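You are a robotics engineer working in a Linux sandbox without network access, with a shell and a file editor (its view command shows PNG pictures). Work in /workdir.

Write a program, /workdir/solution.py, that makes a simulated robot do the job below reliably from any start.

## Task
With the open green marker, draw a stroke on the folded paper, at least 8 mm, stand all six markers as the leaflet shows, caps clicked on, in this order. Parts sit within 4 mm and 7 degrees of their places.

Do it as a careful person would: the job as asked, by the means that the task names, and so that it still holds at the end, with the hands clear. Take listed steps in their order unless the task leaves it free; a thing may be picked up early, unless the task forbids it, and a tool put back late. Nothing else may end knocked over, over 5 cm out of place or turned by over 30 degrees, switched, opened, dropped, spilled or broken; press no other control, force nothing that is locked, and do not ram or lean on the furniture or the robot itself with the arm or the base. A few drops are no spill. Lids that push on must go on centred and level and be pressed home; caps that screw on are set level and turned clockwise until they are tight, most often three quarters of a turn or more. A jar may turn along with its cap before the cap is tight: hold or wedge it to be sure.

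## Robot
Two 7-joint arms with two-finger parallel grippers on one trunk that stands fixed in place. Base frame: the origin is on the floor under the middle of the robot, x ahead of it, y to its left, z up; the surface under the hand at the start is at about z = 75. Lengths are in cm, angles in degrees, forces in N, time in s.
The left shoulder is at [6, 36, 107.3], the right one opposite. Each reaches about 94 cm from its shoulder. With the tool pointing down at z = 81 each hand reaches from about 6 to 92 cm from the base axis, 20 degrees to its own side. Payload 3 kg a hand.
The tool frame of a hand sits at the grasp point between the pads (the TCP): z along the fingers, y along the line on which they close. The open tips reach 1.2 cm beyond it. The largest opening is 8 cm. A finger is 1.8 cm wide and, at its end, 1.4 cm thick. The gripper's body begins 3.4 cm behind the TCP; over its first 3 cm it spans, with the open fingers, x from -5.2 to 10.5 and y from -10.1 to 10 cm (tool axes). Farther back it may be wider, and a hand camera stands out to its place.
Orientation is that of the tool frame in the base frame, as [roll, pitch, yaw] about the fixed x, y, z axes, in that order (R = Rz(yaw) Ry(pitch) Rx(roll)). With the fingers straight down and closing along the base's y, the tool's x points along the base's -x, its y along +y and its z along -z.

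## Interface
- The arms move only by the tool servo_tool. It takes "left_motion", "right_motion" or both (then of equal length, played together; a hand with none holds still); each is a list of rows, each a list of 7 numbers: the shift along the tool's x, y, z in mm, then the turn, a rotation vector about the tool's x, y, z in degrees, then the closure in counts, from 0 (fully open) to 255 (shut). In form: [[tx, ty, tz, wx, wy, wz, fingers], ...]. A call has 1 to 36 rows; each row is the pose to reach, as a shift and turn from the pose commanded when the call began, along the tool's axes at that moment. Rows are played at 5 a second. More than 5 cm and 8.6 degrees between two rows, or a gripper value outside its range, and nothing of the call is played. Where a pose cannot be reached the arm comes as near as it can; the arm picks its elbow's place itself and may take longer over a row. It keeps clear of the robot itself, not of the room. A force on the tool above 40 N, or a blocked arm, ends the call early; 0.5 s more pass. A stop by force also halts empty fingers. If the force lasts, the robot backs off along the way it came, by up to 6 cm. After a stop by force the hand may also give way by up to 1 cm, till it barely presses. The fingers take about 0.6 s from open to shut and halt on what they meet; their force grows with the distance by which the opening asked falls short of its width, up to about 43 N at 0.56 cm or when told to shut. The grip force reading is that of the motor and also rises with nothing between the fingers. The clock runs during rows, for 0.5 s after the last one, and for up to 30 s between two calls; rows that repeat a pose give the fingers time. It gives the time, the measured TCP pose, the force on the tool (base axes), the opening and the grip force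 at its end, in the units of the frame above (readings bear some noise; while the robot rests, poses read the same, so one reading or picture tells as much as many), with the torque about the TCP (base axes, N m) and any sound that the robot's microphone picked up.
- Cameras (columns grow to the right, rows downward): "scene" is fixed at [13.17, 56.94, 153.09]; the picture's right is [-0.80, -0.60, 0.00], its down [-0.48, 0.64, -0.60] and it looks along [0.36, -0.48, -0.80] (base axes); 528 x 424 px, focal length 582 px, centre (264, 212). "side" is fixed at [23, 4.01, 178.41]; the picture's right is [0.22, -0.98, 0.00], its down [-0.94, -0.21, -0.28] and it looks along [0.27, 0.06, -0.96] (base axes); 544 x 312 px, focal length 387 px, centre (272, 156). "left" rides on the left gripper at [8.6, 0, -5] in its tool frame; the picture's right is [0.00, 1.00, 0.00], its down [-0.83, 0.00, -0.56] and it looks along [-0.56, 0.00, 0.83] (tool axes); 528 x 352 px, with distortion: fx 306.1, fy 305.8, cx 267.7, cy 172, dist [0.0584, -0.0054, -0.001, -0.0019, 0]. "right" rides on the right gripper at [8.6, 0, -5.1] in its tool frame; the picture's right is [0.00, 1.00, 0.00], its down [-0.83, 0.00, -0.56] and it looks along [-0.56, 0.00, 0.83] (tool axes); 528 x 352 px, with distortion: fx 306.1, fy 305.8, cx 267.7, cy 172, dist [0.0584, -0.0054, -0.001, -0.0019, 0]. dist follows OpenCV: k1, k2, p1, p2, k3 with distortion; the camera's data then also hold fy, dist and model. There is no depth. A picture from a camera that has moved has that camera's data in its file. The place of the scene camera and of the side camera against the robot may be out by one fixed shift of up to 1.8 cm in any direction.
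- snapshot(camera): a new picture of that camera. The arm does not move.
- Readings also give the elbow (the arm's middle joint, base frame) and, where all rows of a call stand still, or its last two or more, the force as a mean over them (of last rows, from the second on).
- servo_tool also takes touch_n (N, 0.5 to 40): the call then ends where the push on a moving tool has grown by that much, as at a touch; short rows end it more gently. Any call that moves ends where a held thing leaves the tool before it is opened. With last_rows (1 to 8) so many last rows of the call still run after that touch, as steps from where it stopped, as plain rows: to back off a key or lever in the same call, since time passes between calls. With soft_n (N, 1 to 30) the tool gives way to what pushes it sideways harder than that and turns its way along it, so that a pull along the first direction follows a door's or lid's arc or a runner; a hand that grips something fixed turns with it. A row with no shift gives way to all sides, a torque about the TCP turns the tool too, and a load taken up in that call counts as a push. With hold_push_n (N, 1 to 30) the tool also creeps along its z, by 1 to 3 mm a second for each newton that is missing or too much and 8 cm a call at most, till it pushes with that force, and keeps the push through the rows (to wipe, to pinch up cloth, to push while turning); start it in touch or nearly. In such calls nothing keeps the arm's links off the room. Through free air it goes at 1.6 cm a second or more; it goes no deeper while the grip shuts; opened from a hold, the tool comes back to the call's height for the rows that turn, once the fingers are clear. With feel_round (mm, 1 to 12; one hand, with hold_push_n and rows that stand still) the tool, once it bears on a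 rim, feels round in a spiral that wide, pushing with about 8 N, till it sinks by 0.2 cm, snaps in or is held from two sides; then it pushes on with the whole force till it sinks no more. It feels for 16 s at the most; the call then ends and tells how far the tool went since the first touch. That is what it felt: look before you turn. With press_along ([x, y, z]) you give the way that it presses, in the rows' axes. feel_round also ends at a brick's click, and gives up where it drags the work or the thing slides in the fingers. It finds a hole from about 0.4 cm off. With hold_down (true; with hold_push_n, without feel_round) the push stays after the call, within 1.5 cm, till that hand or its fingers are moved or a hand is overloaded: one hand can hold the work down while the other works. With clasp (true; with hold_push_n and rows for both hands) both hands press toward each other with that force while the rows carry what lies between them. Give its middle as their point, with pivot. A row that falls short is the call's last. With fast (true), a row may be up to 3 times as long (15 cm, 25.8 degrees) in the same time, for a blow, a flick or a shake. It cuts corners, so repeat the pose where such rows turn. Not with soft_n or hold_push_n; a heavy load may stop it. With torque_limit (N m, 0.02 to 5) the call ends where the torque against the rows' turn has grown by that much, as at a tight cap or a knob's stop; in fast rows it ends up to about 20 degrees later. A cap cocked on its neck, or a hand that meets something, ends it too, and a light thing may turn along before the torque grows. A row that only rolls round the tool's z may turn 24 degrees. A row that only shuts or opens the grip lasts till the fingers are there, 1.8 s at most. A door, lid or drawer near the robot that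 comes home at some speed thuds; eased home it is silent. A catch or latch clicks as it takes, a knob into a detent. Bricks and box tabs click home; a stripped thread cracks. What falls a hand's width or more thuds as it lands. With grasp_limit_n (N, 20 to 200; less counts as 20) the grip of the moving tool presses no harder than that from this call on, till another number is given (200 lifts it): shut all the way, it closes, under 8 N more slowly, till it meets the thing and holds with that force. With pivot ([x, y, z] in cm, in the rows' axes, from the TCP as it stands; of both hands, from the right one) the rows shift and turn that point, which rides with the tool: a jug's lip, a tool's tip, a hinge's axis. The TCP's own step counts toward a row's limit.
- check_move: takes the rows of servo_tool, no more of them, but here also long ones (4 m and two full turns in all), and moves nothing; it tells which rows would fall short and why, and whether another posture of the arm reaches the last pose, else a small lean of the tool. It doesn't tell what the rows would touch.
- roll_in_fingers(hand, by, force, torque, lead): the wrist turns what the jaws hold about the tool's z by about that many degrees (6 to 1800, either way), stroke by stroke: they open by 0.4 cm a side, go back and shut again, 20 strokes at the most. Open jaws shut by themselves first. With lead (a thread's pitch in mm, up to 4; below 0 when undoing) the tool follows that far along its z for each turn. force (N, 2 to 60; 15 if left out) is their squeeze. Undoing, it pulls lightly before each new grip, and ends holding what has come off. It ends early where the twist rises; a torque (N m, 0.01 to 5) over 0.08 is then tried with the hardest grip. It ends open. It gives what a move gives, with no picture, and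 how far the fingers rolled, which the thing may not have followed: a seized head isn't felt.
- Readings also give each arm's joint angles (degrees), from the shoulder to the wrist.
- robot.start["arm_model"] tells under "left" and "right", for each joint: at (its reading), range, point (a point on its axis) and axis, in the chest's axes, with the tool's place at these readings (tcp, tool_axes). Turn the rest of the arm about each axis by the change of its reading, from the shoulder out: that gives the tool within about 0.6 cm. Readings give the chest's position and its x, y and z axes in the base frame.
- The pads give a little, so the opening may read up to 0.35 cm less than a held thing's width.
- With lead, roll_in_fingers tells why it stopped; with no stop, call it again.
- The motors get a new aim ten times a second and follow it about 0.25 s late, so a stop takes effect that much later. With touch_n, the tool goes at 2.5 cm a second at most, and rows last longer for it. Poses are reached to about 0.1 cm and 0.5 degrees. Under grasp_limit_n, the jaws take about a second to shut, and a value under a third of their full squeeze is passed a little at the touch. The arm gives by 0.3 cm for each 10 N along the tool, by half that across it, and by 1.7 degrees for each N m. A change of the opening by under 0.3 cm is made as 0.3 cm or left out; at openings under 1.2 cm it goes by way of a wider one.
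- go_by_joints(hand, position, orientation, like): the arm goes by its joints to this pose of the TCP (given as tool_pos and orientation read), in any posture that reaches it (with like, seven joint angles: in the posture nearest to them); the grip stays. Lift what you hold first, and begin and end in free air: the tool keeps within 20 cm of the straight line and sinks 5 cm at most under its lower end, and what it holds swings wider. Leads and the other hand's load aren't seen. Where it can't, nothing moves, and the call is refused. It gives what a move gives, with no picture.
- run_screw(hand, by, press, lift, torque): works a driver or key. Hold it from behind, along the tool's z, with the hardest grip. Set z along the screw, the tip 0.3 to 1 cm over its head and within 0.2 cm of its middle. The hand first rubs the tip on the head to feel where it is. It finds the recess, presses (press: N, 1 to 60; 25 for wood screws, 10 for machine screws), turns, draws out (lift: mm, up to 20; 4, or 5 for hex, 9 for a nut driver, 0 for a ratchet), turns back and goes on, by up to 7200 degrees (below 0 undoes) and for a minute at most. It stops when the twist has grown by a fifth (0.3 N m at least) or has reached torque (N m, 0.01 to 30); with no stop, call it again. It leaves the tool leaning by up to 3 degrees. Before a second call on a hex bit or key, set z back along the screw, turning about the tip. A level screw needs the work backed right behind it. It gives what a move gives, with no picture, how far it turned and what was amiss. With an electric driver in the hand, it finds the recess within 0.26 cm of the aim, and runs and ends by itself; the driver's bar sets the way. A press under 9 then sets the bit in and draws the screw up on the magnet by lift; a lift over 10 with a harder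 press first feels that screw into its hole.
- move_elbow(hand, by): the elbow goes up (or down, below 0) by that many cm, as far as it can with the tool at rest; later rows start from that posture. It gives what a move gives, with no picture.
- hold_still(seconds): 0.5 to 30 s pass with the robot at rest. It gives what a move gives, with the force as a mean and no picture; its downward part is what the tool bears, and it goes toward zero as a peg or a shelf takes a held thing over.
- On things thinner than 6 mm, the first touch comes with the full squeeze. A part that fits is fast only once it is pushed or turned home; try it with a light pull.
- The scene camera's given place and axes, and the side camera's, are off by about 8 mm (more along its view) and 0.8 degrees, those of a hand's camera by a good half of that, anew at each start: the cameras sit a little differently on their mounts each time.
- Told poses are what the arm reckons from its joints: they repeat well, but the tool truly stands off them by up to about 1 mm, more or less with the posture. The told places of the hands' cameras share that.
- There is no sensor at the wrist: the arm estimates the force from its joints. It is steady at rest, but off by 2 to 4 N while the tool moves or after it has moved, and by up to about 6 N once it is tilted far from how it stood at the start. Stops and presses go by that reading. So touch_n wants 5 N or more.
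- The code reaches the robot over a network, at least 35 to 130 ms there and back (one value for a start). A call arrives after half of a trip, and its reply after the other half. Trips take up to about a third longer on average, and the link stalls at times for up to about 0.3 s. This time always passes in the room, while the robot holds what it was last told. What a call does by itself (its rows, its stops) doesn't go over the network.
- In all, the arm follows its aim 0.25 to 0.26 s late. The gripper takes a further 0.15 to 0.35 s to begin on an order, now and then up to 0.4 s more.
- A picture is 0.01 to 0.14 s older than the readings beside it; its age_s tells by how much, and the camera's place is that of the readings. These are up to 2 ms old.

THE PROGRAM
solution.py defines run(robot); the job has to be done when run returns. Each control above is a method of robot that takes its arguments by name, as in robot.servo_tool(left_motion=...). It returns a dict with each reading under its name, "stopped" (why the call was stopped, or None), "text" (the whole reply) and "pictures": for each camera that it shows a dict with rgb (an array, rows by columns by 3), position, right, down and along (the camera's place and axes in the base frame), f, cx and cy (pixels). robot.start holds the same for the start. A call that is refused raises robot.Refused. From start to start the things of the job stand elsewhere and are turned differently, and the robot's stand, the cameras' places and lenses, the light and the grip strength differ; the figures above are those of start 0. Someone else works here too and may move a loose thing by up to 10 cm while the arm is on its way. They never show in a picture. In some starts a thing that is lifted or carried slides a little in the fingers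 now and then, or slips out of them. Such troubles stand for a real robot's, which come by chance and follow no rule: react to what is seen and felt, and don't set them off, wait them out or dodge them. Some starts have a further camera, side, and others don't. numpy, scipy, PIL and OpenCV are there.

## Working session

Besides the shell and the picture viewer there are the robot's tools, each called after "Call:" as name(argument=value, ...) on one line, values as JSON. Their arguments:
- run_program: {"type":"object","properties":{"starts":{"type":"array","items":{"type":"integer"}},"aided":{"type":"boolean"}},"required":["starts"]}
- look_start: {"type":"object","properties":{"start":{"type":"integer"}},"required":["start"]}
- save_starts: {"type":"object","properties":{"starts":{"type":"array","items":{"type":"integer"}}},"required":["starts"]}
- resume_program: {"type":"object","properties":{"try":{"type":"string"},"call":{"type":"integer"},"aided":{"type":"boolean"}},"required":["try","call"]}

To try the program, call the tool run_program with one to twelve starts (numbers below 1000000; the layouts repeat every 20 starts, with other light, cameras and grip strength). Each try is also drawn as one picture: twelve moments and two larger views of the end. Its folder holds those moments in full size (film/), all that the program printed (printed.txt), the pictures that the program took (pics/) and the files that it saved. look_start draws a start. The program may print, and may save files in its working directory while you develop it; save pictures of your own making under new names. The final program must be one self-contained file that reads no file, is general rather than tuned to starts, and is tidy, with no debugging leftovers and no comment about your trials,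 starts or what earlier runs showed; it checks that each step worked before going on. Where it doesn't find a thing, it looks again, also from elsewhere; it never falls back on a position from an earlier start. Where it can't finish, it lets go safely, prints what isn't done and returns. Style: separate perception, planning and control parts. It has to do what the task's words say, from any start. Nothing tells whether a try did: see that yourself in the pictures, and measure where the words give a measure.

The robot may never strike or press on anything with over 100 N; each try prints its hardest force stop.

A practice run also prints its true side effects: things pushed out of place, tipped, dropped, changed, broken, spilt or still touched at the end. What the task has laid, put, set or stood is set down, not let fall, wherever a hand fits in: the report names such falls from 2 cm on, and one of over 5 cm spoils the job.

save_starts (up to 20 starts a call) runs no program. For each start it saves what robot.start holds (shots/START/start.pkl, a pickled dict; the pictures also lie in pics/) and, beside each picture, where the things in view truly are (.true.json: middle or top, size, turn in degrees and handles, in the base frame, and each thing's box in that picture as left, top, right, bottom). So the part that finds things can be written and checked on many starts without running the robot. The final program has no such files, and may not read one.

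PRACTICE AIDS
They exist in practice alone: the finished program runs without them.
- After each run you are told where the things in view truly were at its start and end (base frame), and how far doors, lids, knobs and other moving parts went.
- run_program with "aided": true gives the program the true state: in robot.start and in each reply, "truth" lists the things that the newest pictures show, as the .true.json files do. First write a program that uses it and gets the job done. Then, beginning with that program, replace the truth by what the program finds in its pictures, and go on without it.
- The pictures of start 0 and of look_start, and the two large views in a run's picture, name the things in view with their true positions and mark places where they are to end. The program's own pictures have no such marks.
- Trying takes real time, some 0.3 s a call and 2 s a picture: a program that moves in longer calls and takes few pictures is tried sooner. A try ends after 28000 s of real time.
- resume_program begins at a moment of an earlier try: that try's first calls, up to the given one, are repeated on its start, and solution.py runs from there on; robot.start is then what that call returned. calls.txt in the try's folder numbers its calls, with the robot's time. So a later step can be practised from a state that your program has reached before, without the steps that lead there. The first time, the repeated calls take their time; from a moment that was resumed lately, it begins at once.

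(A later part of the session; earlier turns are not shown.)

View /tmp/a.png

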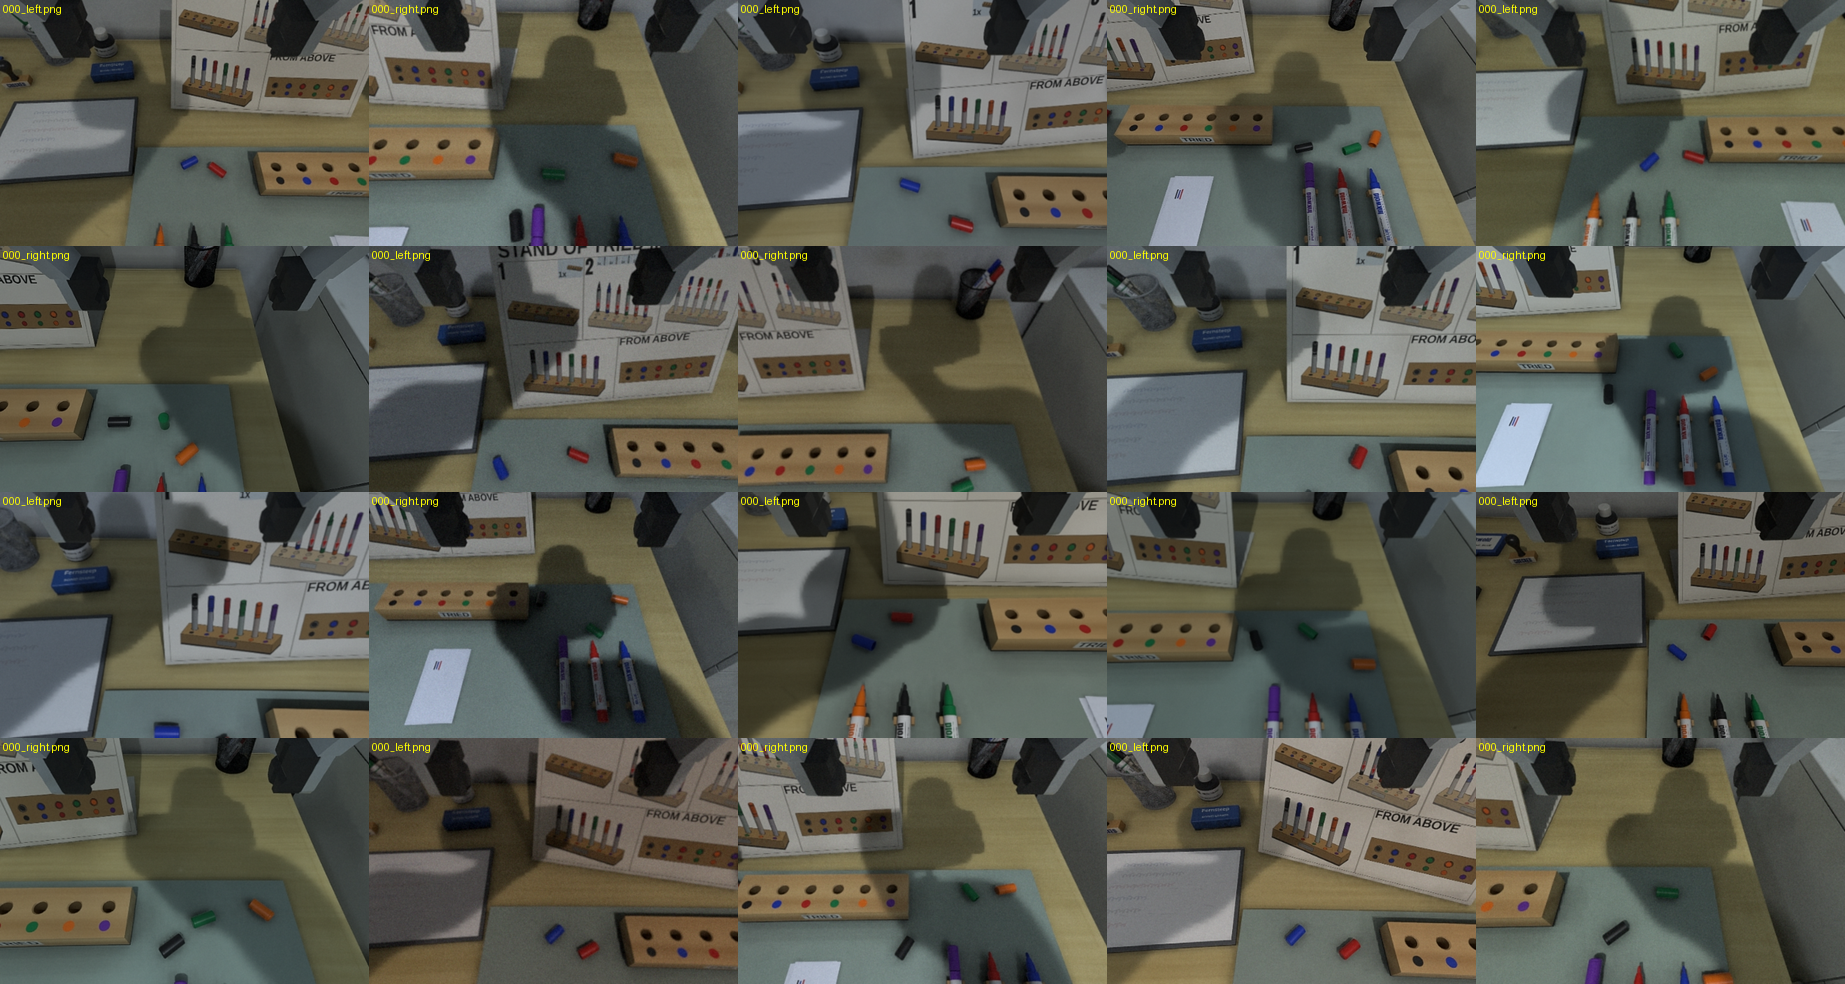

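```bash
mkdir -p /workdir/src; cd /workdir; cat > src/10_common.py <<'E'
"""Draws a stroke with the green marker, stands the six markers behind their dots and caps them.

Lengths are in cm, angles in degrees, forces in N. A pose is a 4 x 4 matrix in the base frame.
The parts are: geometry and sizes, perception, planning, control, and the job itself.
"""
import itertools
import warnings
from dataclasses import dataclass, field, replace

import cv2
import numpy as np
from scipy.ndimage import gaussian_filter1d, uniform_filter1d
from scipy.optimize import least_squares
from scipy.spatial.transform import Rotation

# ======================================================================================
# Geometry and sizes
# ======================================================================================

HANDS = ("left", "right")
SIDE = {"left": 1.0, "right": -1.0}
OTHER = {"left": "right", "right": "left"}
COLOURS = ("black", "blue", "red", "green", "orange", "purple")
UP = np.array([0.0, 0.0, 1.0])

STAND_HALF = np.array([3.5, 14.0, 2.1])
HOLE_PITCH = 4.5
HOLE_OFFSET = 0.6
HOLE_DEPTH = 3.4
DOT_OFFSET = -2.0
DOT_RADIUS = 0.7
CAP_SEAT = 11.1
LENGTH = {"open": 13.8, "capped": 14.5, "cap": 3.4}
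RADIUS = {"open": 0.8, "capped": 0.85, "cap": 0.85}
FINGER_REACH = 1.1
FULL_OPENING = 8.0


def unit(v):
    v = np.asarray(v, float)
    return v / np.maximum(np.linalg.norm(v, axis=-1, keepdims=True), 1e-9)


def norm(v):
    return float(np.linalg.norm(v))


def angle_between(a, b):
    return float(np.degrees(np.arccos(np.clip(unit(a) @ unit(b), -1, 1))))


def heading(v):
    return float(np.degrees(np.arctan2(v[1], v[0])))


def turn(axis, degrees):
    return Rotation.from_rotvec(unit(axis) * degrees, degrees=True).as_matrix()


def level(yaw):
    """The level unit vector with that heading."""
    return np.array([np.cos(np.radians(yaw)), np.sin(np.radians(yaw)), 0.0])


def swing(a, b):
    """The smallest rotation that takes direction a to direction b."""
    return turn(np.cross(a, b), angle_between(a, b))


def axes_along(axis):
    """A rotation whose third column is the given direction."""
    side = unit(np.cross(axis, np.eye(3)[np.argmin(np.abs(axis))]))
    return np.column_stack([side, np.cross(axis, side), axis])


def pose_of(position, rotation=None):
    pose = np.eye(4)
    pose[:3, 3] = position
    if rotation is not None:
        pose[:3, :3] = rotation
    return pose


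def inverse(pose):
    return pose_of(-pose[:3, :3].T @ pose[:3, 3], pose[:3, :3].T)


def apply(pose, points):
    return np.asarray(points, float) @ pose[:3, :3].T + pose[:3, 3]


def shifted(pose, by):
    return pose_of(pose[:3, 3] + by, pose[:3, :3])


def tool_rotation(yaw, tilt=0.0):
    """Fingers down with the camera looking toward yaw; tilt swings the fingers that way too."""
    return turn(UP, yaw) @ turn([0, 1, 0], -tilt) @ np.diag([-1.0, 1.0, -1.0])


@dataclass(frozen=True, eq=False)
class Part:
    """A marker or a cap. Its axis runs from the end that goes down to the end that stays up."""
    kind: str
    colour: str
    centre: np.ndarray
    axis: np.ndarray

    @property
    def name(self):
        return self.colour + (" cap" if self.kind == "cap" else " marker")

    @property
    def length(self):
        return LENGTH[self.kind]

    @property
    def radius(self):
        return RADIUS[self.kind]

    @property
    def foot(self):
        return self.at(0.0)

    @property
    def top(self):
        return self.at(self.length)

    @property
    def lowest(self):
        rise = abs(self.axis[2])
        return self.centre[2] - rise * self.length / 2 - self.radius * np.sqrt(max(0, 1 - rise ** 2))

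    def at(self, distance):
        """The point on the axis at that distance from the foot."""
        return self.centre + np.multiply.outer(distance - self.length / 2, self.axis)

    def moved(self, pose):
        return replace(self, centre=apply(pose, self.centre), axis=pose[:3, :3] @ self.axis)


@dataclass(frozen=True, eq=False)
class Stand:
    """The pose lies in the middle of the top face; its x points from the dots to the holes."""
    pose: np.ndarray
    order: tuple

    def spot(self, colour, offset):
        return apply(self.pose, [offset, (2.5 - self.order.index(colour)) * HOLE_PITCH, 0.0])

    def dot(self, colour):
        return self.spot(colour, DOT_OFFSET)

    def hole(self, colour):
        return self.spot(colour, HOLE_OFFSET)

    @property
    def yaw(self):
        return heading(self.pose[:3, 0])

    @property
    def floor(self):
        return self.pose[2, 3] - 2 * STAND_HALF[2]


@dataclass(frozen=True, eq=False)
class Solid:
    """A box with rounded edges."""
    pose: np.ndarray
    half: np.ndarray
    radius: float = 0.0

    def distance(self, points):
        out = np.abs((points - self.pose[:3, 3]) @ self.pose[:3, :3]) - self.half
        inside = np.minimum(np.maximum(np.maximum(out[..., 0], out[..., 1]), out[..., 2]), 0)
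        out = np.maximum(out, 0)
        return np.sqrt(np.einsum("...i,...i", out, out)) + inside - self.radius


def rod(a, b, radius):
    return Solid(pose_of((a + b) / 2, axes_along(unit(b - a))), np.array([0, 0, norm(b - a) / 2]), radius)


@dataclass
class World:
    """What is known of the work place."""
    floor: float = 76.0
    stand: Stand = None
    leaflet: Solid = None
    paper: np.ndarray = None
    cradles: list = field(default_factory=list)
    parts: dict = field(default_factory=dict)

    def solids(self, without=()):
        found = [rod(p.at(0.5), p.at(p.length - 0.5), p.radius)
                 for p in self.parts.values() if p.name not in without]
        if self.stand is not None:
            found.append(Solid(shifted(self.stand.pose, -UP * STAND_HALF[2]), STAND_HALF))
        if self.leaflet is not None:
            found.append(self.leaflet)
        return found + self.cradles


class Setback(Exception):
    """A step did not work and has to be begun again."""
E
cat > src/30_plan.py <<'E'
# ======================================================================================
# Planning
# ======================================================================================

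FREE_AIR = 1.5


def box_points(low, high, step):
    """Points on the faces of a box."""
    ticks = [np.linspace(a, b, max(2, int(np.ceil((b - a) / step)) + 1)) for a, b in zip(low, high)]
    grid = np.stack(np.meshgrid(*ticks, indexing="ij"), -1).reshape(-1, 3)
    return grid[(np.isclose(grid, low) | np.isclose(grid, high)).any(1)]


def balls(points, radius):
    points = np.asarray(points, float)
    return np.column_stack([points, np.full(len(points), radius)])


PALM = np.vstack([
    balls(box_points([-1.8, -10.0, -11.5], [1.8, 10.0, -3.7], 1.7), 0.6),
    balls(box_points([-5.2, -1.8, -9.0], [-2.8, 1.8, -4.9], 1.8), 0.4),
    balls([[9.5, 0, -6.9]], 2.7),
    balls([[4.0, 0, -9.4], [6.2, 0, -8.6]], 1.3),
    balls([[0, 0, -14.5], [0, 0, -20.0], [0, 0, -25.0]], 5.6),
    balls([[0, 6.5, -14.0], [0, -6.5, -13.0]], 3.8)])
FINGER = np.vstack([
    balls(box_points([-0.9, 0.0, -0.9], [0.9, 1.4, FINGER_REACH], 1.0), 0.0),
    balls([[x, y, z] for x in (-0.8, 0.8) for y, z in ((1.7, -1.9), (2.3, -2.9))], 0.3)])


def hand_balls(opening, held=None):
    """The hand, and what it holds, as balls in the tool frame."""
    finger = FINGER + [0, opening / 2, 0, 0]
    found = [PALM, finger, finger * [1, -1, 1, 1]]
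    if held is not None:
        found.append(balls(held.at(np.linspace(0.6, held.length - 0.7, int(held.length))), held.radius))
    return np.vstack(found)


class Kinematics:
    """Forward and inverse kinematics of one arm, for many postures at once."""
    LEVER = 25.0

    def __init__(self, model, chest):
        self.rest = np.array(model["at"], float)
        self.low, self.high = np.array(model["range"], float).T
        self.points = apply(chest, model["point"])
        self.axes = unit(np.array(model["axis"]) @ chest[:3, :3].T)
        rotation = Rotation.from_matrix(np.array(model["tool_axes"]).T).as_matrix()
        self.tool = chest @ pose_of(model["tcp"], rotation)
        self.cross = np.array([np.cross(np.eye(3), a) for a in self.axes])

    def forward(self, q):
        """Tool poses, and a point on and the direction of each joint's axis."""
        by = np.radians(np.atleast_2d(q) - self.rest)[..., None, None]
        turns = np.eye(3) + np.sin(by) * self.cross + (1 - np.cos(by)) * (self.cross @ self.cross)
        links = np.tile(np.eye(4), turns.shape[:2] + (1, 1))
        links[..., :3, :3] = turns
        links[..., :3, 3] = self.points - np.einsum("njab,jb->nja", turns, self.points)
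        for j in range(1, 7):
            links[:, j] = links[:, j - 1] @ links[:, j]
        points = np.einsum("njab,jb->nja", links[..., :3, :3], self.points) + links[..., :3, 3]
        return links[:, 6] @ self.tool, points, np.einsum("njab,jb->nja", links[..., :3, :3], self.axes)

    def jacobian(self, q):
        tools, points, axes = self.forward(q)
        columns = np.concatenate([np.cross(axes, tools[:, None, :3, 3] - points), self.LEVER * axes], -1)
        return tools, columns.transpose(0, 2, 1)

    def solve(self, poses, q, rounds=15, relax=0, rows=6):
        """Damped least squares from q. In the first `relax` rounds the joints leave their limits."""
        q = np.array(np.atleast_2d(q), float)
        for k in range(rounds):
            tools, jac = self.jacobian(q)
            twist = Rotation.from_matrix(poses[..., :3, :3] @ tools[:, :3, :3].transpose(0, 2, 1))
            error = np.hstack([poses[..., :3, 3] - tools[:, :3, 3], self.LEVER * twist.as_rotvec()])
            error, jac = error[:, :rows], jac[:, :rows]
            miss = np.linalg.norm(error, axis=1)
            if k >= relax and miss.max() < 0.02:
                break
            drift = -0.5 * ((2 * q - self.low - self.high) / (self.high - self.low)) ** 5 * (k < relax)
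            wanted = error * (12 / np.maximum(miss, 12))[:, None] - np.einsum("nij,nj->ni", jac, drift)
            gram = jac @ jac.transpose(0, 2, 1) + np.eye(rows) * (0.2 + np.minimum(miss, 10))[:, None, None]
            step = np.einsum("nij,ni->nj", jac, np.linalg.solve(gram, wanted[..., None])[..., 0]) + drift
            q = np.clip(q + np.degrees(step), self.low + 4, self.high - 4)
        return q, miss < 0.06

    def strain(self, q):
        """How awkward postures are: near a joint's limit, near a singularity, or with a low elbow."""
        q = np.atleast_2d(q)
        room = np.minimum(q - self.low, self.high - q)
        weakest = np.linalg.svd(self.jacobian(q)[1], compute_uv=False)[:, -1]
        elbow = self.forward(q)[1][:, 3, 2] - self.points[0, 2]
        return (4 * (np.maximum(0, 1 - room / 25) ** 2).sum(1) + 6 * np.maximum(0, 1 - weakest / 7) ** 2
                + 2 * np.maximum(0, 1 - elbow / 14) ** 2 + (q[:, 2] / 100) ** 2 + (q[:, 0] / 140) ** 2)


class Planner:
    """Finds clear postures and ways for the arms. `state` tells where they are and what they hold."""

    def __init__(self, start, world, state):
        chest = pose_of(start["chest position"], Rotation.from_matrix(np.array(start["chest axes"]).T).as_matrix())
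        self.arms = {hand: Kinematics(start["arm_model"][hand], chest) for hand in HANDS}
        self.world = world
        self.state = state
        self.random = np.random.default_rng(0)

    def shape(self, hand):
        return hand_balls(self.state.opening(hand), self.state.held[hand])

    def arm_solids(self, hand):
        tools, points, _ = self.arms[hand].forward(self.state.joints(hand))
        tool, points = tools[0], points[0]
        found = [rod(points[0] - 30 * UP, points[0], 11), rod(points[0], points[3], 11), rod(points[3], points[4], 11),
                 rod(apply(tool, [0, 0, -26]), apply(tool, [0, 0, -14]), 7),
                 Solid(tool @ pose_of([0, 0, -8]), np.array([2, 10, 4]), 1.5),
                 Solid(tool @ pose_of([3, 0, -7]), np.array([8, 1.5, 2]), 1.5),
                 Solid(tool @ pose_of([0, 0, -1]), np.array([1, 2 + self.state.opening(hand) / 2, 2]), 1.5)]
        if self.state.held[hand] is not None:
            held = self.state.held[hand].moved(tool)
            found.append(rod(held.foot, held.top, 2))
        return found

    def gap(self, centres, radii, solids, floor):
        """The least room round each set of balls."""
        least = (centres[..., 2] - radii - floor).min(-1)
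        middle = centres.mean((0, 1))
        spread = (np.linalg.norm(centres - middle, axis=-1) + radii).max()
        for solid in solids:
            if solid.distance(middle) < spread + 4:
                least = np.minimum(least, (solid.distance(centres) - radii).min(-1))
        return least

    def hand_gap(self, poses, shape, without=(), floor=None, more=()):
        poses = np.reshape(poses, (-1, 4, 4))
        centres = shape[:, :3] @ poses[:, :3, :3].transpose(0, 2, 1) + poses[:, None, :3, 3]
        return self.gap(centres, shape[:, 3], self.world.solids(without) + list(more),
                        self.world.floor if floor is None else floor)

    def arm_gap(self, hand, q, more=()):
        tools, points, axes = self.arms[hand].forward(q)
        elbow, wrist = points[:, 3], points[:, 4]
        back = axes[:, 4] * np.sign(np.einsum("ni,ni->n", axes[:, 4], elbow - wrist))[:, None]
        centres = np.stack([elbow, wrist + 28 * back, wrist + 19 * back, wrist]
                           + [wrist + k * back + s * axes[:, 5] for k in (0, 9) for s in (-7.5, 7.5)], 1)
        radii = np.array([12, 8, 9, 7, 6.5, 6.5, 6, 6])
        room = self.gap(centres, radii, self.world.solids() + list(more), self.world.floor)
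        trunk = rod(self.arms[hand].points[0] - 30 * UP, self.arms[hand].points[0], 11)
        rim = np.array([[11, 0, -7, 1], [0, 10, -7, 1], [0, -10, -7, 1], [-5, 0, -7, 1], [0, 0, -29, 1]])
        own = trunk.distance(np.einsum("nij,kj->nki", tools[:, :3], rim)).min(1) - 2
        return np.minimum(room, np.minimum(own, trunk.distance(wrist) - 8))

    def room(self, hand, q, shape):
        other = self.arm_solids(OTHER[hand])
        return np.minimum(self.arm_gap(hand, q, other),
                          self.hand_gap(self.arms[hand].forward(q)[0], shape, more=other))

    def posture(self, hand, poses, near=None, more=()):
        """The best posture at the first pose from which the arm can go on through the others.

        Returns its cost and its joint angles, or None.
        """
        arm = self.arms[hand]
        near = self.state.joints(hand) if near is None else near
        spread = self.random.uniform(-1, 1, (28, 7)) * [55, 30, 45, 20, 140, 50, 150]
        seeds = np.vstack([near, near + spread[:5] * 0.3, [15, 25, 0, 125, 0, 60, -45] + spread[5:]])
        first, good = arm.solve(poses[0], seeds, rounds=45, relax=28)
        first = q = first[good]
        cost = np.zeros(len(q))
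        for pose in poses:
            if not len(q):
                return None
            before = q
            q, good = arm.solve(pose, q)
            good &= (self.arm_gap(hand, q, more) > 0.5) & (np.abs(q - before).max(1) < 60)
            cost = np.maximum(cost, arm.strain(q))
            first, q, cost = first[good], q[good], cost[good]
        if not len(q):
            return None
        cost = cost + np.linalg.norm((first - near) * [1, 1, 1, 1, 0.8, 0.8, 0.4], axis=1) / 200
        return float(cost.min()), first[np.argmin(cost)]

    def route(self, hand, goal):
        """Postures that lead to the goal by straight, clear joint moves; a load stays low."""
        arm, shape = self.arms[hand], self.shape(hand)
        ends = np.array([self.state.joints(hand), goal])
        a, b = arm.forward(ends)[0][:, :3, 3]
        need = min(FREE_AIR, self.room(hand, ends, shape).min()) - 0.4
        stray = 12.0 if self.state.held[hand] is None else 4.0
        count = int(np.clip(np.abs(ends[1] - ends[0]).max() / 5 + norm(b - a) / 2.5, 6, 60))
        t = np.linspace(0, 1, count)[:, None]
        hump = np.minimum(1, 5 * np.minimum(t, 1 - t))
        for back, rise in ((0, 0), (0, 4), (7, 3), (0, 9), (8, 9), (0, 15), (10, 15), (-8, 12), (5, 24)):
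            line = np.tile(np.eye(4), (count, 1, 1))
            line[:, :3, 3] = a + t * (b - a) + hump * [-back, 0, rise]
            path = arm.solve(line, ends[0] + t * (ends[1] - ends[0]), rows=3)[0]
            path[[0, -1]] = ends
            if self.room(hand, path, shape).min() >= need and np.abs(np.diff(path, axis=0)).max() < 35:
                return self.shorten(hand, path, shape, need, stray)
        return None

    def shorten(self, hand, path, shape, need, stray):
        arm = self.arms[hand]
        line = arm.forward(path)[0][:, :3, 3]
        stops, i = [], 0
        while i < len(path) - 1:
            j = len(path) - 1
            while j > i + 1:
                cut = np.linspace(path[i], path[j], j - i + 1)
                at = arm.forward(cut)[0][:, :3, 3]
                if (np.linalg.norm(at - line[i:j + 1], axis=1).max() < stray
                        and at[:, 2].min() > min(at[0, 2], at[-1, 2]) - 3
                        and self.room(hand, cut, shape).min() >= need):
                    break
                j = i + max(1, int((j - i) * 0.7))
            stops.append(path[j])
            i = j
        return stops

    def headroom(self, pose, shape):
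        """How far the hand has to rise from a pose to be in free air, or None if that way is blocked."""
        rises = np.arange(0.0, 22.0, 1.5)
        gaps = self.hand_gap([shifted(pose, r * UP) for r in rises], shape)
        free = np.flatnonzero(gaps >= FREE_AIR + 0.5)
        if not len(free) or gaps[:free[0] + 1].min() < min(0.3, gaps[0] - 0.1):
            return None
        return rises[free[0]]
E
cat > src/40_control.py <<'E'
# ======================================================================================
# Control
# ======================================================================================

class Arms:
    """Moves the arms and keeps their latest readings."""
    ROW_TIME = 0.2
    MOST_ROWS = 36

    def __init__(self, robot):
        self.robot = robot
        self.reading = robot.start
        self.closure = {hand: 0.0 for hand in HANDS}
        self.held = {hand: None for hand in HANDS}
        self.clicks = 0

    def pose(self, hand):
        rotation = Rotation.from_euler("xyz", self.reading[hand + "_orientation"], degrees=True)
        return pose_of(self.reading[hand + "_tool_pos"], rotation.as_matrix())

    def joints(self, hand):
        return np.array(self.reading[hand + "_joint angles"], float)

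    def opening(self, hand):
        return self.reading[hand + "_gripper_width"]

    def force(self, hand):
        return np.array(self.reading[hand + "_wrist_force"], float)

    def note(self, reply):
        """Takes in a reply and tells whether the call ran to its end."""
        self.reading = {**self.reading, **reply}
        self.clicks += "click" in reply["text"].lower()
        return reply["stopped"] is None

    def settle(self, seconds=0.5):
        self.note(self.robot.hold_still(seconds=seconds))

    def play(self, hand, steps, **limits):
        rows = [[float(v) for v in step] + [self.closure[hand]] for step in steps]
        return self.note(self.robot.servo_tool(**{hand + "_motion": rows}, **limits))

    def step(self, hand, change, speed, **limits):
        """Moves straight by a change of pose given in the tool frame, at a speed in cm/s."""
        twist = Rotation.from_matrix(change[:3, :3]).as_rotvec(degrees=True)
        count = max(1, norm(change[:3, 3]) / (speed * self.ROW_TIME), norm(twist) / 6)
        calls = int(np.ceil(count / (self.MOST_ROWS - 2)))
        rows = int(np.ceil(count / calls))
        shift = change[:3, 3] / calls
        for _ in range(calls):
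            whole = np.concatenate([10 * shift, twist / calls])
            if not self.play(hand, [whole * min(k, rows) / rows for k in range(1, rows + 3)], **limits):
                return False
            shift = turn(twist, norm(twist) / calls).T @ shift
        return True

    def move(self, hand, pose, speed=10.0, **limits):
        return self.step(hand, inverse(self.pose(hand)) @ pose, speed, **limits)

    def shift(self, hand, by, speed=10.0, **limits):
        return self.step(hand, pose_of(self.pose(hand)[:3, :3].T @ by), speed, **limits)

    def move_exactly(self, hand, pose, speed=6.0, **limits):
        for _ in range(4):
            if not self.move(hand, pose, speed, **limits):
                return False
            rest = inverse(self.pose(hand)) @ pose
            if norm(rest[:3, 3]) < 0.06 and np.degrees(Rotation.from_matrix(rest[:3, :3]).magnitude()) < 0.3:
                break
        return True

    def swing_to(self, hand, pose, joints):
        with warnings.catch_warnings():
            warnings.simplefilter("ignore")
            angles = Rotation.from_matrix(pose[:3, :3]).as_euler("xyz", degrees=True)
        return self.note(self.robot.go_by_joints(hand=hand, position=pose[:3, 3].tolist(),
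                                                 orientation=angles.tolist(), like=joints.tolist()))

    def set_opening(self, hand, opening):
        self.closure[hand] = float(np.clip(255 * (1 - opening / FULL_OPENING), 0, 255))
        self.play(hand, np.zeros((2, 6)))
E
cat > dev/collect.py <<'E'
import pickle,time
MOUNT=pose_of([8.6,0,-5.03],np.array([[0,1,0],[-.827,0,-.562],[-.562,0,.827]]).T)
def view(T,d,az,beta):
    R=tool_rotation(az,beta-34.2); return pose_of(np.array(T)-d*(R@MOUNT[:3,2])-R@MOUNT[:3,3],R)
def run(robot):
    A=Arms(robot);W=World();P=Planner(robot.start,W,A);log=[];T={}
    def tr(r):
        for t in r.get('truth',[]):T[t['name']]=t
    tr(robot.start)
    c=np.array(T['marker stand']['centre']);W.stand=Stand(pose_of(c+UP*2.1),COLOURS);W.floor=75.9
    def upd():
      for n,t in T.items():
        w=n.split()
        if w[0] in('open','capped','loose'):
            p=Part({'loose':'cap'}.get(w[0],w[0]),w[1],np.array(t['centre']),level(t['yaw']+90) if t['tilt']>45 else UP);W.parts[p.name]=p
    upd()
    W.leaflet=Solid(pose_of(c+[9,10,-3],turn([0,1,0],22))@pose_of([10,0,14]),np.array([10,27,16.]))
    def go(h,pose):
        sh=P.shape(h)
        if P.hand_gap(pose,sh)[0]<.6:return False
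        r=P.headroom(pose,sh)
        if r is None:return False
        t0=time.time();f=P.posture(h,[shifted(pose,r*UP),pose],more=P.arm_solids(OTHER[h]))
        if f is None or f[0]>6:return False
        r0=P.headroom(A.pose(h),sh)
        if r0:A.shift(h,r0*UP)
        t1=time.time();way=P.route(h,f[1]);t2=time.time()
        if way is None:print('noroute');return False
        for q in way:
            t=A.reading['t'];dq=np.abs(q-A.joints(h)).max();t3=time.time()
            try:A.swing_to(h,P.arms[h].forward(q)[0][0],q)
            except robot.Refused as e:print('REFUSED',e,q.round());return False
            print(h,'dq %.0f dt %.1f qerr %.1f cost %.1f plan %.2f %.2f real %.1f'%(dq,A.reading['t']-t,np.abs(q-A.joints(h)).max(),f[0],t1-t0,t2-t1,time.time()-t3),q.round(),A.reading['stopped'])
        if r:A.move(h,pose)
        return True
    def snap(h,name):
        A.settle();r=robot.snapshot(camera=h);tr(r);upd();print('snap',name)
        log.append(dict(pic=dict(r['pictures'][h]),cam=h,name=name,tool=A.pose(h),q=A.joints(h),truth=dict(T),opening=A.opening(h)))
    park=lambda h:go(h,pose_of([38,SIDE[h]*44,108],tool_rotation(0)))
    park('right')
    for h in HANDS:
        s=SIDE[h]
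        if go(h,view([60,s*6,76],46,0,12)):snap(h,'over')
        if go(h,view(c+[-7,s*26,-2],36,0,5)):snap(h,'side')
        if h=='left' and go(h,view(c+[10,8,-3],42,0,30)):snap(h,'leaflet')
        for az,b,d in((0,10,22),(0,45,24),(-60,35,25),(-110,20,26),(50,25,25),(100,5,26),(170,-20,26),(180,-50,28)):
            if go(h,view(c+[-1,0,2.1],d,az*s,b)):snap(h,'cal %d %d'%(az,b))
            else:print('skip cal',az,b)
        for n in list(W.parts):
            p=W.parts[n]
            if (p.centre[1]-c[1])*s<0:continue
            if p.kind=='cap':
                az=heading(p.axis)
                if any(go(h,view(p.centre,15,a,5)) for a in(0,90*s,-90*s)):snap(h,'top '+p.name)
                for e in(0,180):
                    if any(go(h,view(p.centre,d,az+e+o,b)) for b,d in((58,12),(48,12),(40,14)) for o in(0,20,-20)):snap(h,'end%d '%e+p.name)
                    else:print('skip end',p.name,e)
            elif p.colour in('black','red'):
                if go(h,view(p.centre,20,0,5)):snap(h,'top '+p.name)
        park(h)
    pickle.dump(log,open('log.pkl','wb'))
E
cat src/10* src/30* src/40* dev/collect.py > solution.py
```

```text
(no output)
```

Call:
run_program(starts=[11], aided=true)

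```text
start 11: the program ran to its end; ended at 182 s after 125 calls; force stops 0; side effects: none; picture: runs/004_start11/film.png
truly, at the start (base frame, cm): open green marker middle [57.4, 17.0, 77.5], turned -90.0 degrees; folded paper middle [57.0, -3.9, 76.0], its own corners [[50.7, -0.3, 75.9], [50.7, -7.4, 76.1], [63.1, -7.7, 76.1], [63.1, -0.1, 75.9]], 40% lying open; open black marker middle [57.4, 22.5, 77.5], turned -90.0 degrees; open blue marker middle [57.4, -36.0, 77.5], turned -90.0 degrees; open red marker middle [57.4, -30.5, 77.5], turned -90.0 degrees; open orange marker middle [57.4, 28.0, 77.5], turned -90.0 degrees; capped purple marker middle [57.7, -25.0, 77.5], turned -90.0 degrees; loose black cap middle [74.9, -20.7, 76.7], turned 79.0 degrees; loose blue cap middle [72.3, 27.5, 76.7], turned -37.0 degrees; loose red cap middle [75.8, 22.8, 76.7], turned -44.0 degrees; loose green cap middle [66.8, -31.4, 76.7], turned -43.0 degrees; loose orange cap middle [74.6, -37.6, 76.7], turned -19.0 degrees; trying board middle [64.0, -4.0, 76.3], turned -90.0 degrees; marker stand middle [73.0, -4.0, 78.0], turned -90.0 degrees
truly, at the end (base frame, cm): open green marker middle [57.4, 17.0, 77.5], turned -90.0 degrees; folded paper middle [57.0, -3.9, 76.0], its own corners [[50.7, -0.3, 75.9], [50.7, -7.4, 76.1], [63.1, -7.7, 76.1], [63.1, -0.1, 75.9]], 40% lying open; open black marker middle [57.4, 22.5, 77.5], turned -90.0 degrees; open blue marker middle [57.4, -36.0, 77.5], turned -90.0 degrees; open red marker middle [57.4, -30.5, 77.5], turned -90.0 degrees; open orange marker middle [57.4, 28.0, 77.5], turned -90.0 degrees; capped purple marker middle [57.7, -25.0, 77.5], turned -90.0 degrees; loose black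 cap middle [74.9, -20.7, 76.7], turned 79.0 degrees; loose blue cap middle [72.3, 27.5, 76.7], turned -37.0 degrees; loose red cap middle [75.8, 22.8, 76.7], turned -44.0 degrees; loose green cap middle [66.8, -31.4, 76.7], turned -43.0 degrees; loose orange cap middle [74.6, -37.6, 76.7], turned -19.0 degrees
1. -18.  96.  47.  49.  91.] None
snap cal 100 5
right dq 172 dt 4.9 qerr 1.1 cost 0.9 plan 0.02 0.01 real 3.4 [   8.   19.   20.  120. -126.   21.  -48.] None
snap cal 170 -20
right dq 54 dt 2.1 qerr 0.3 cost 0.3 plan 0.02 0.01 real 1.5 [  28.   25.   17.  136. -134.   75.  -19.] None
snap cal 180 -50
right dq 134 dt 4.0 qerr 1.3 cost 0.6 plan 0.02 0.01 real 2.5 [ -0.  31.   6. 101.  -0.  78.   6.] None
snap top red marker
right dq 63 dt 2.4 qerr 1.5 cost 0.2 plan 0.02 0.01 real 1.5 [-0. 44.  6. 91. 35. 48. 69.] None
snap top black cap
right dq 149 dt 4.5 qerr 2.1 cost 0.9 plan 0.03 0.07 real 2.9 [  5.  46.   2.  79.  20.  83. -81.] None
right dq 65 dt 2.3 qerr 0.8 cost 0.9 plan 0.03 0.07 real 1.8 [   8.   58.    1.   61.   14.   80. -145.] None
snap end0 black cap
right dq 97 dt 3.1 qerr 0.9 cost 0.5 plan 0.92 0.07 real 2.3 [ 12.  40.   2.  88.  -1.  69. -49.] None
right dq 108 dt 3.2 qerr 0.3 cost 0.5 plan 0.92 0.07 real 2.6 [ 12.  42.   1.  96. -19.  33.  59.] None
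snap end180 black cap
right dq 54 dt 2.1 qerr 0.1 cost 0.3 plan 0.92 0.01 real 1.5 [-0. 54.  5. 69. -2. 86.  5.] None
snap top green cap
right dq 99 dt 3.2 qerr 0.8 cost 0.5 plan 0.02 0.02 real 2.3 [  7.  30.  -2. 120.  57.  20. -94.] None
snap end0 green cap
right dq 49 dt 2.0 qerr 1.0 cost 1.1 plan 0.02 0.02 real 1.3 [ -15.   37.   17.  107.    8.   47. -134.] None
right dq 42 dt 1.7 qerr 0.7 cost 1.1 plan 0.02 0.02 real 1.2 [ -28.   49.   40.   95.  -35.   69. -171.] None
right dq 21 dt 1.3 qerr 0.8 cost 1.1 plan 0.02 0.02 real 1.2 [ -32.   57.   52.   92.  -56.   81. -189.] None
snap end180 green cap
right dq 79 dt 2.8 qerr 1.0 cost 0.7 plan 0.03 0.05 real 1.9 [ -23.   51.   32.   85.  -24.   73. -109.] None
right dq 74 dt 2.5 qerr 0.3 cost 0.7 plan 0.03 0.05 real 1.8 [-14.  47.  11.  84.   7.  67. -34.] None
right dq 89 dt 2.8 qerr 1.3 cost 0.7 plan 0.03 0.05 real 2.1 [ -2.  47. -12.  86.  43.  62.  54.] None
snap top orange cap
right dq 160 dt 4.6 qerr 3.1 cost 0.3 plan 0.02 0.01 real 3.0 [  -2.   42.   -3.   97.   39.   42. -106.] None
snap end0 orange cap
right dq 94 dt 3.1 qerr 1.7 cost 1.7 plan 0.02 0.02 real 2.1 [ 21.  49. -30.  89.  38.  55. -10.] None
right dq 74 dt 2.5 qerr 1.4 cost 1.7 plan 0.02 0.02 real 1.8 [ 41.  64. -53.  84.  39.  63.  63.] None
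right dq 32 dt 1.5 qerr 2.3 cost 1.7 plan 0.02 0.02 real 1.0 [ 47.  72. -62.  82.  40.  66.  94.] None
snap end180 orange cap
right dq 113 dt 4.0 qerr 0.7 cost 1.0 plan 0.02 0.02 real 2.7 [  5. -42. -17. 154. -12.  67.  -3.] None
```

```bash
cd /workdir; grep -v -E "^(left|right) dq" runs/004_start11/printed.txt | tr '\n' ';'; awk '/ dq /{r=$5-0.75-$3/42; if (r>0.4||$7>2) print}' runs/004_start11/printed.txt
```

```text
snap over;snap side;snap leaflet;skip cal 0 10;snap cal 0 45;snap cal -60 35;snap cal -110 20;snap cal 50 25;snap cal 100 5;snap cal 170 -20;snap cal 180 -50;snap top black marker;snap top blue cap;snap end0 blue cap;snap end180 blue cap;snap end0 red cap;snap end180 red cap;snap over;snap side;skip cal 0 10;snap cal 0 45;snap cal -60 35;snap cal -110 20;snap cal 50 25;snap cal 100 5;snap cal 170 -20;snap cal 180 -50;snap top red marker;snap top black cap;snap end0 black cap;snap end180 black cap;snap top green cap;snap end0 green cap;snap end180 green cap;snap top orange cap;snap end0 orange cap;snap end180 orange cap;left dq 25 dt 1.5 qerr 2.4 cost 0.2 plan 0.03 0.01 real 0.9 [20. 36.  9. 68. -3. 80. 28.] None
left dq 35 dt 1.7 qerr 2.1 cost 0.3 plan 0.02 0.01 real 1.1 [ 28.  32.   9.  96. -16.  44.  45.] None
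left dq 49 dt 2.0 qerr 2.1 cost 0.5 plan 0.02 0.01 real 1.2 [ 48.  38. -28.  87.  54.  52.  95.] None
left dq 129 dt 4.7 qerr 0.3 cost 0.6 plan 0.04 0.02 real 3.0 [ 7. 32.  5. 98.  3. 78. 11.] None
left dq 48 dt 2.8 qerr 0.4 cost 0.2 plan 0.03 0.01 real 1.9 [ 2. 40. -5. 97. 43. 52. 59.] None
left dq 143 dt 4.2 qerr 2.2 cost 0.5 plan 0.02 0.02 real 3.0 [ 16.  44. -12.  91.  18.  54. -76.] None
right dq 72 dt 2.9 qerr 3.1 cost 0.5 plan 0.03 0.02 real 1.9 [18. 19. 11. 82.  7. 98. 29.] None
right dq 24 dt 1.5 qerr 2.3 cost 0.2 plan 0.03 0.01 real 0.9 [  3.  36.   3.  69.   1. 104.   5.] None
right dq 65 dt 2.4 qerr 2.2 cost 0.4 plan 0.03 0.02 real 1.6 [ 21.  25.  10. 108. -15.  39.  40.] None
right dq 149 dt 4.5 qerr 2.1 cost 0.9 plan 0.03 0.07 real 2.9 [  5.  46.   2.  79.  20.  83. -81.] None
right dq 160 dt 4.6 qerr 3.1 cost 0.3 plan 0.02 0.01 real 3.0 [  -2.   42.   -3.   97.   39.   42. -106.] None
right dq 32 dt 1.5 qerr 2.3 cost 1.7 plan 0.02 0.02 real 1.0 [ 47.  72. -62.  82.  40.  66.  94.] None
right dq 113 dt 4.0 qerr 0.7 cost 1.0 plan 0.02 0.02 real 2.7 [  5. -42. -17. 154. -12.  67.  -3.] None
```

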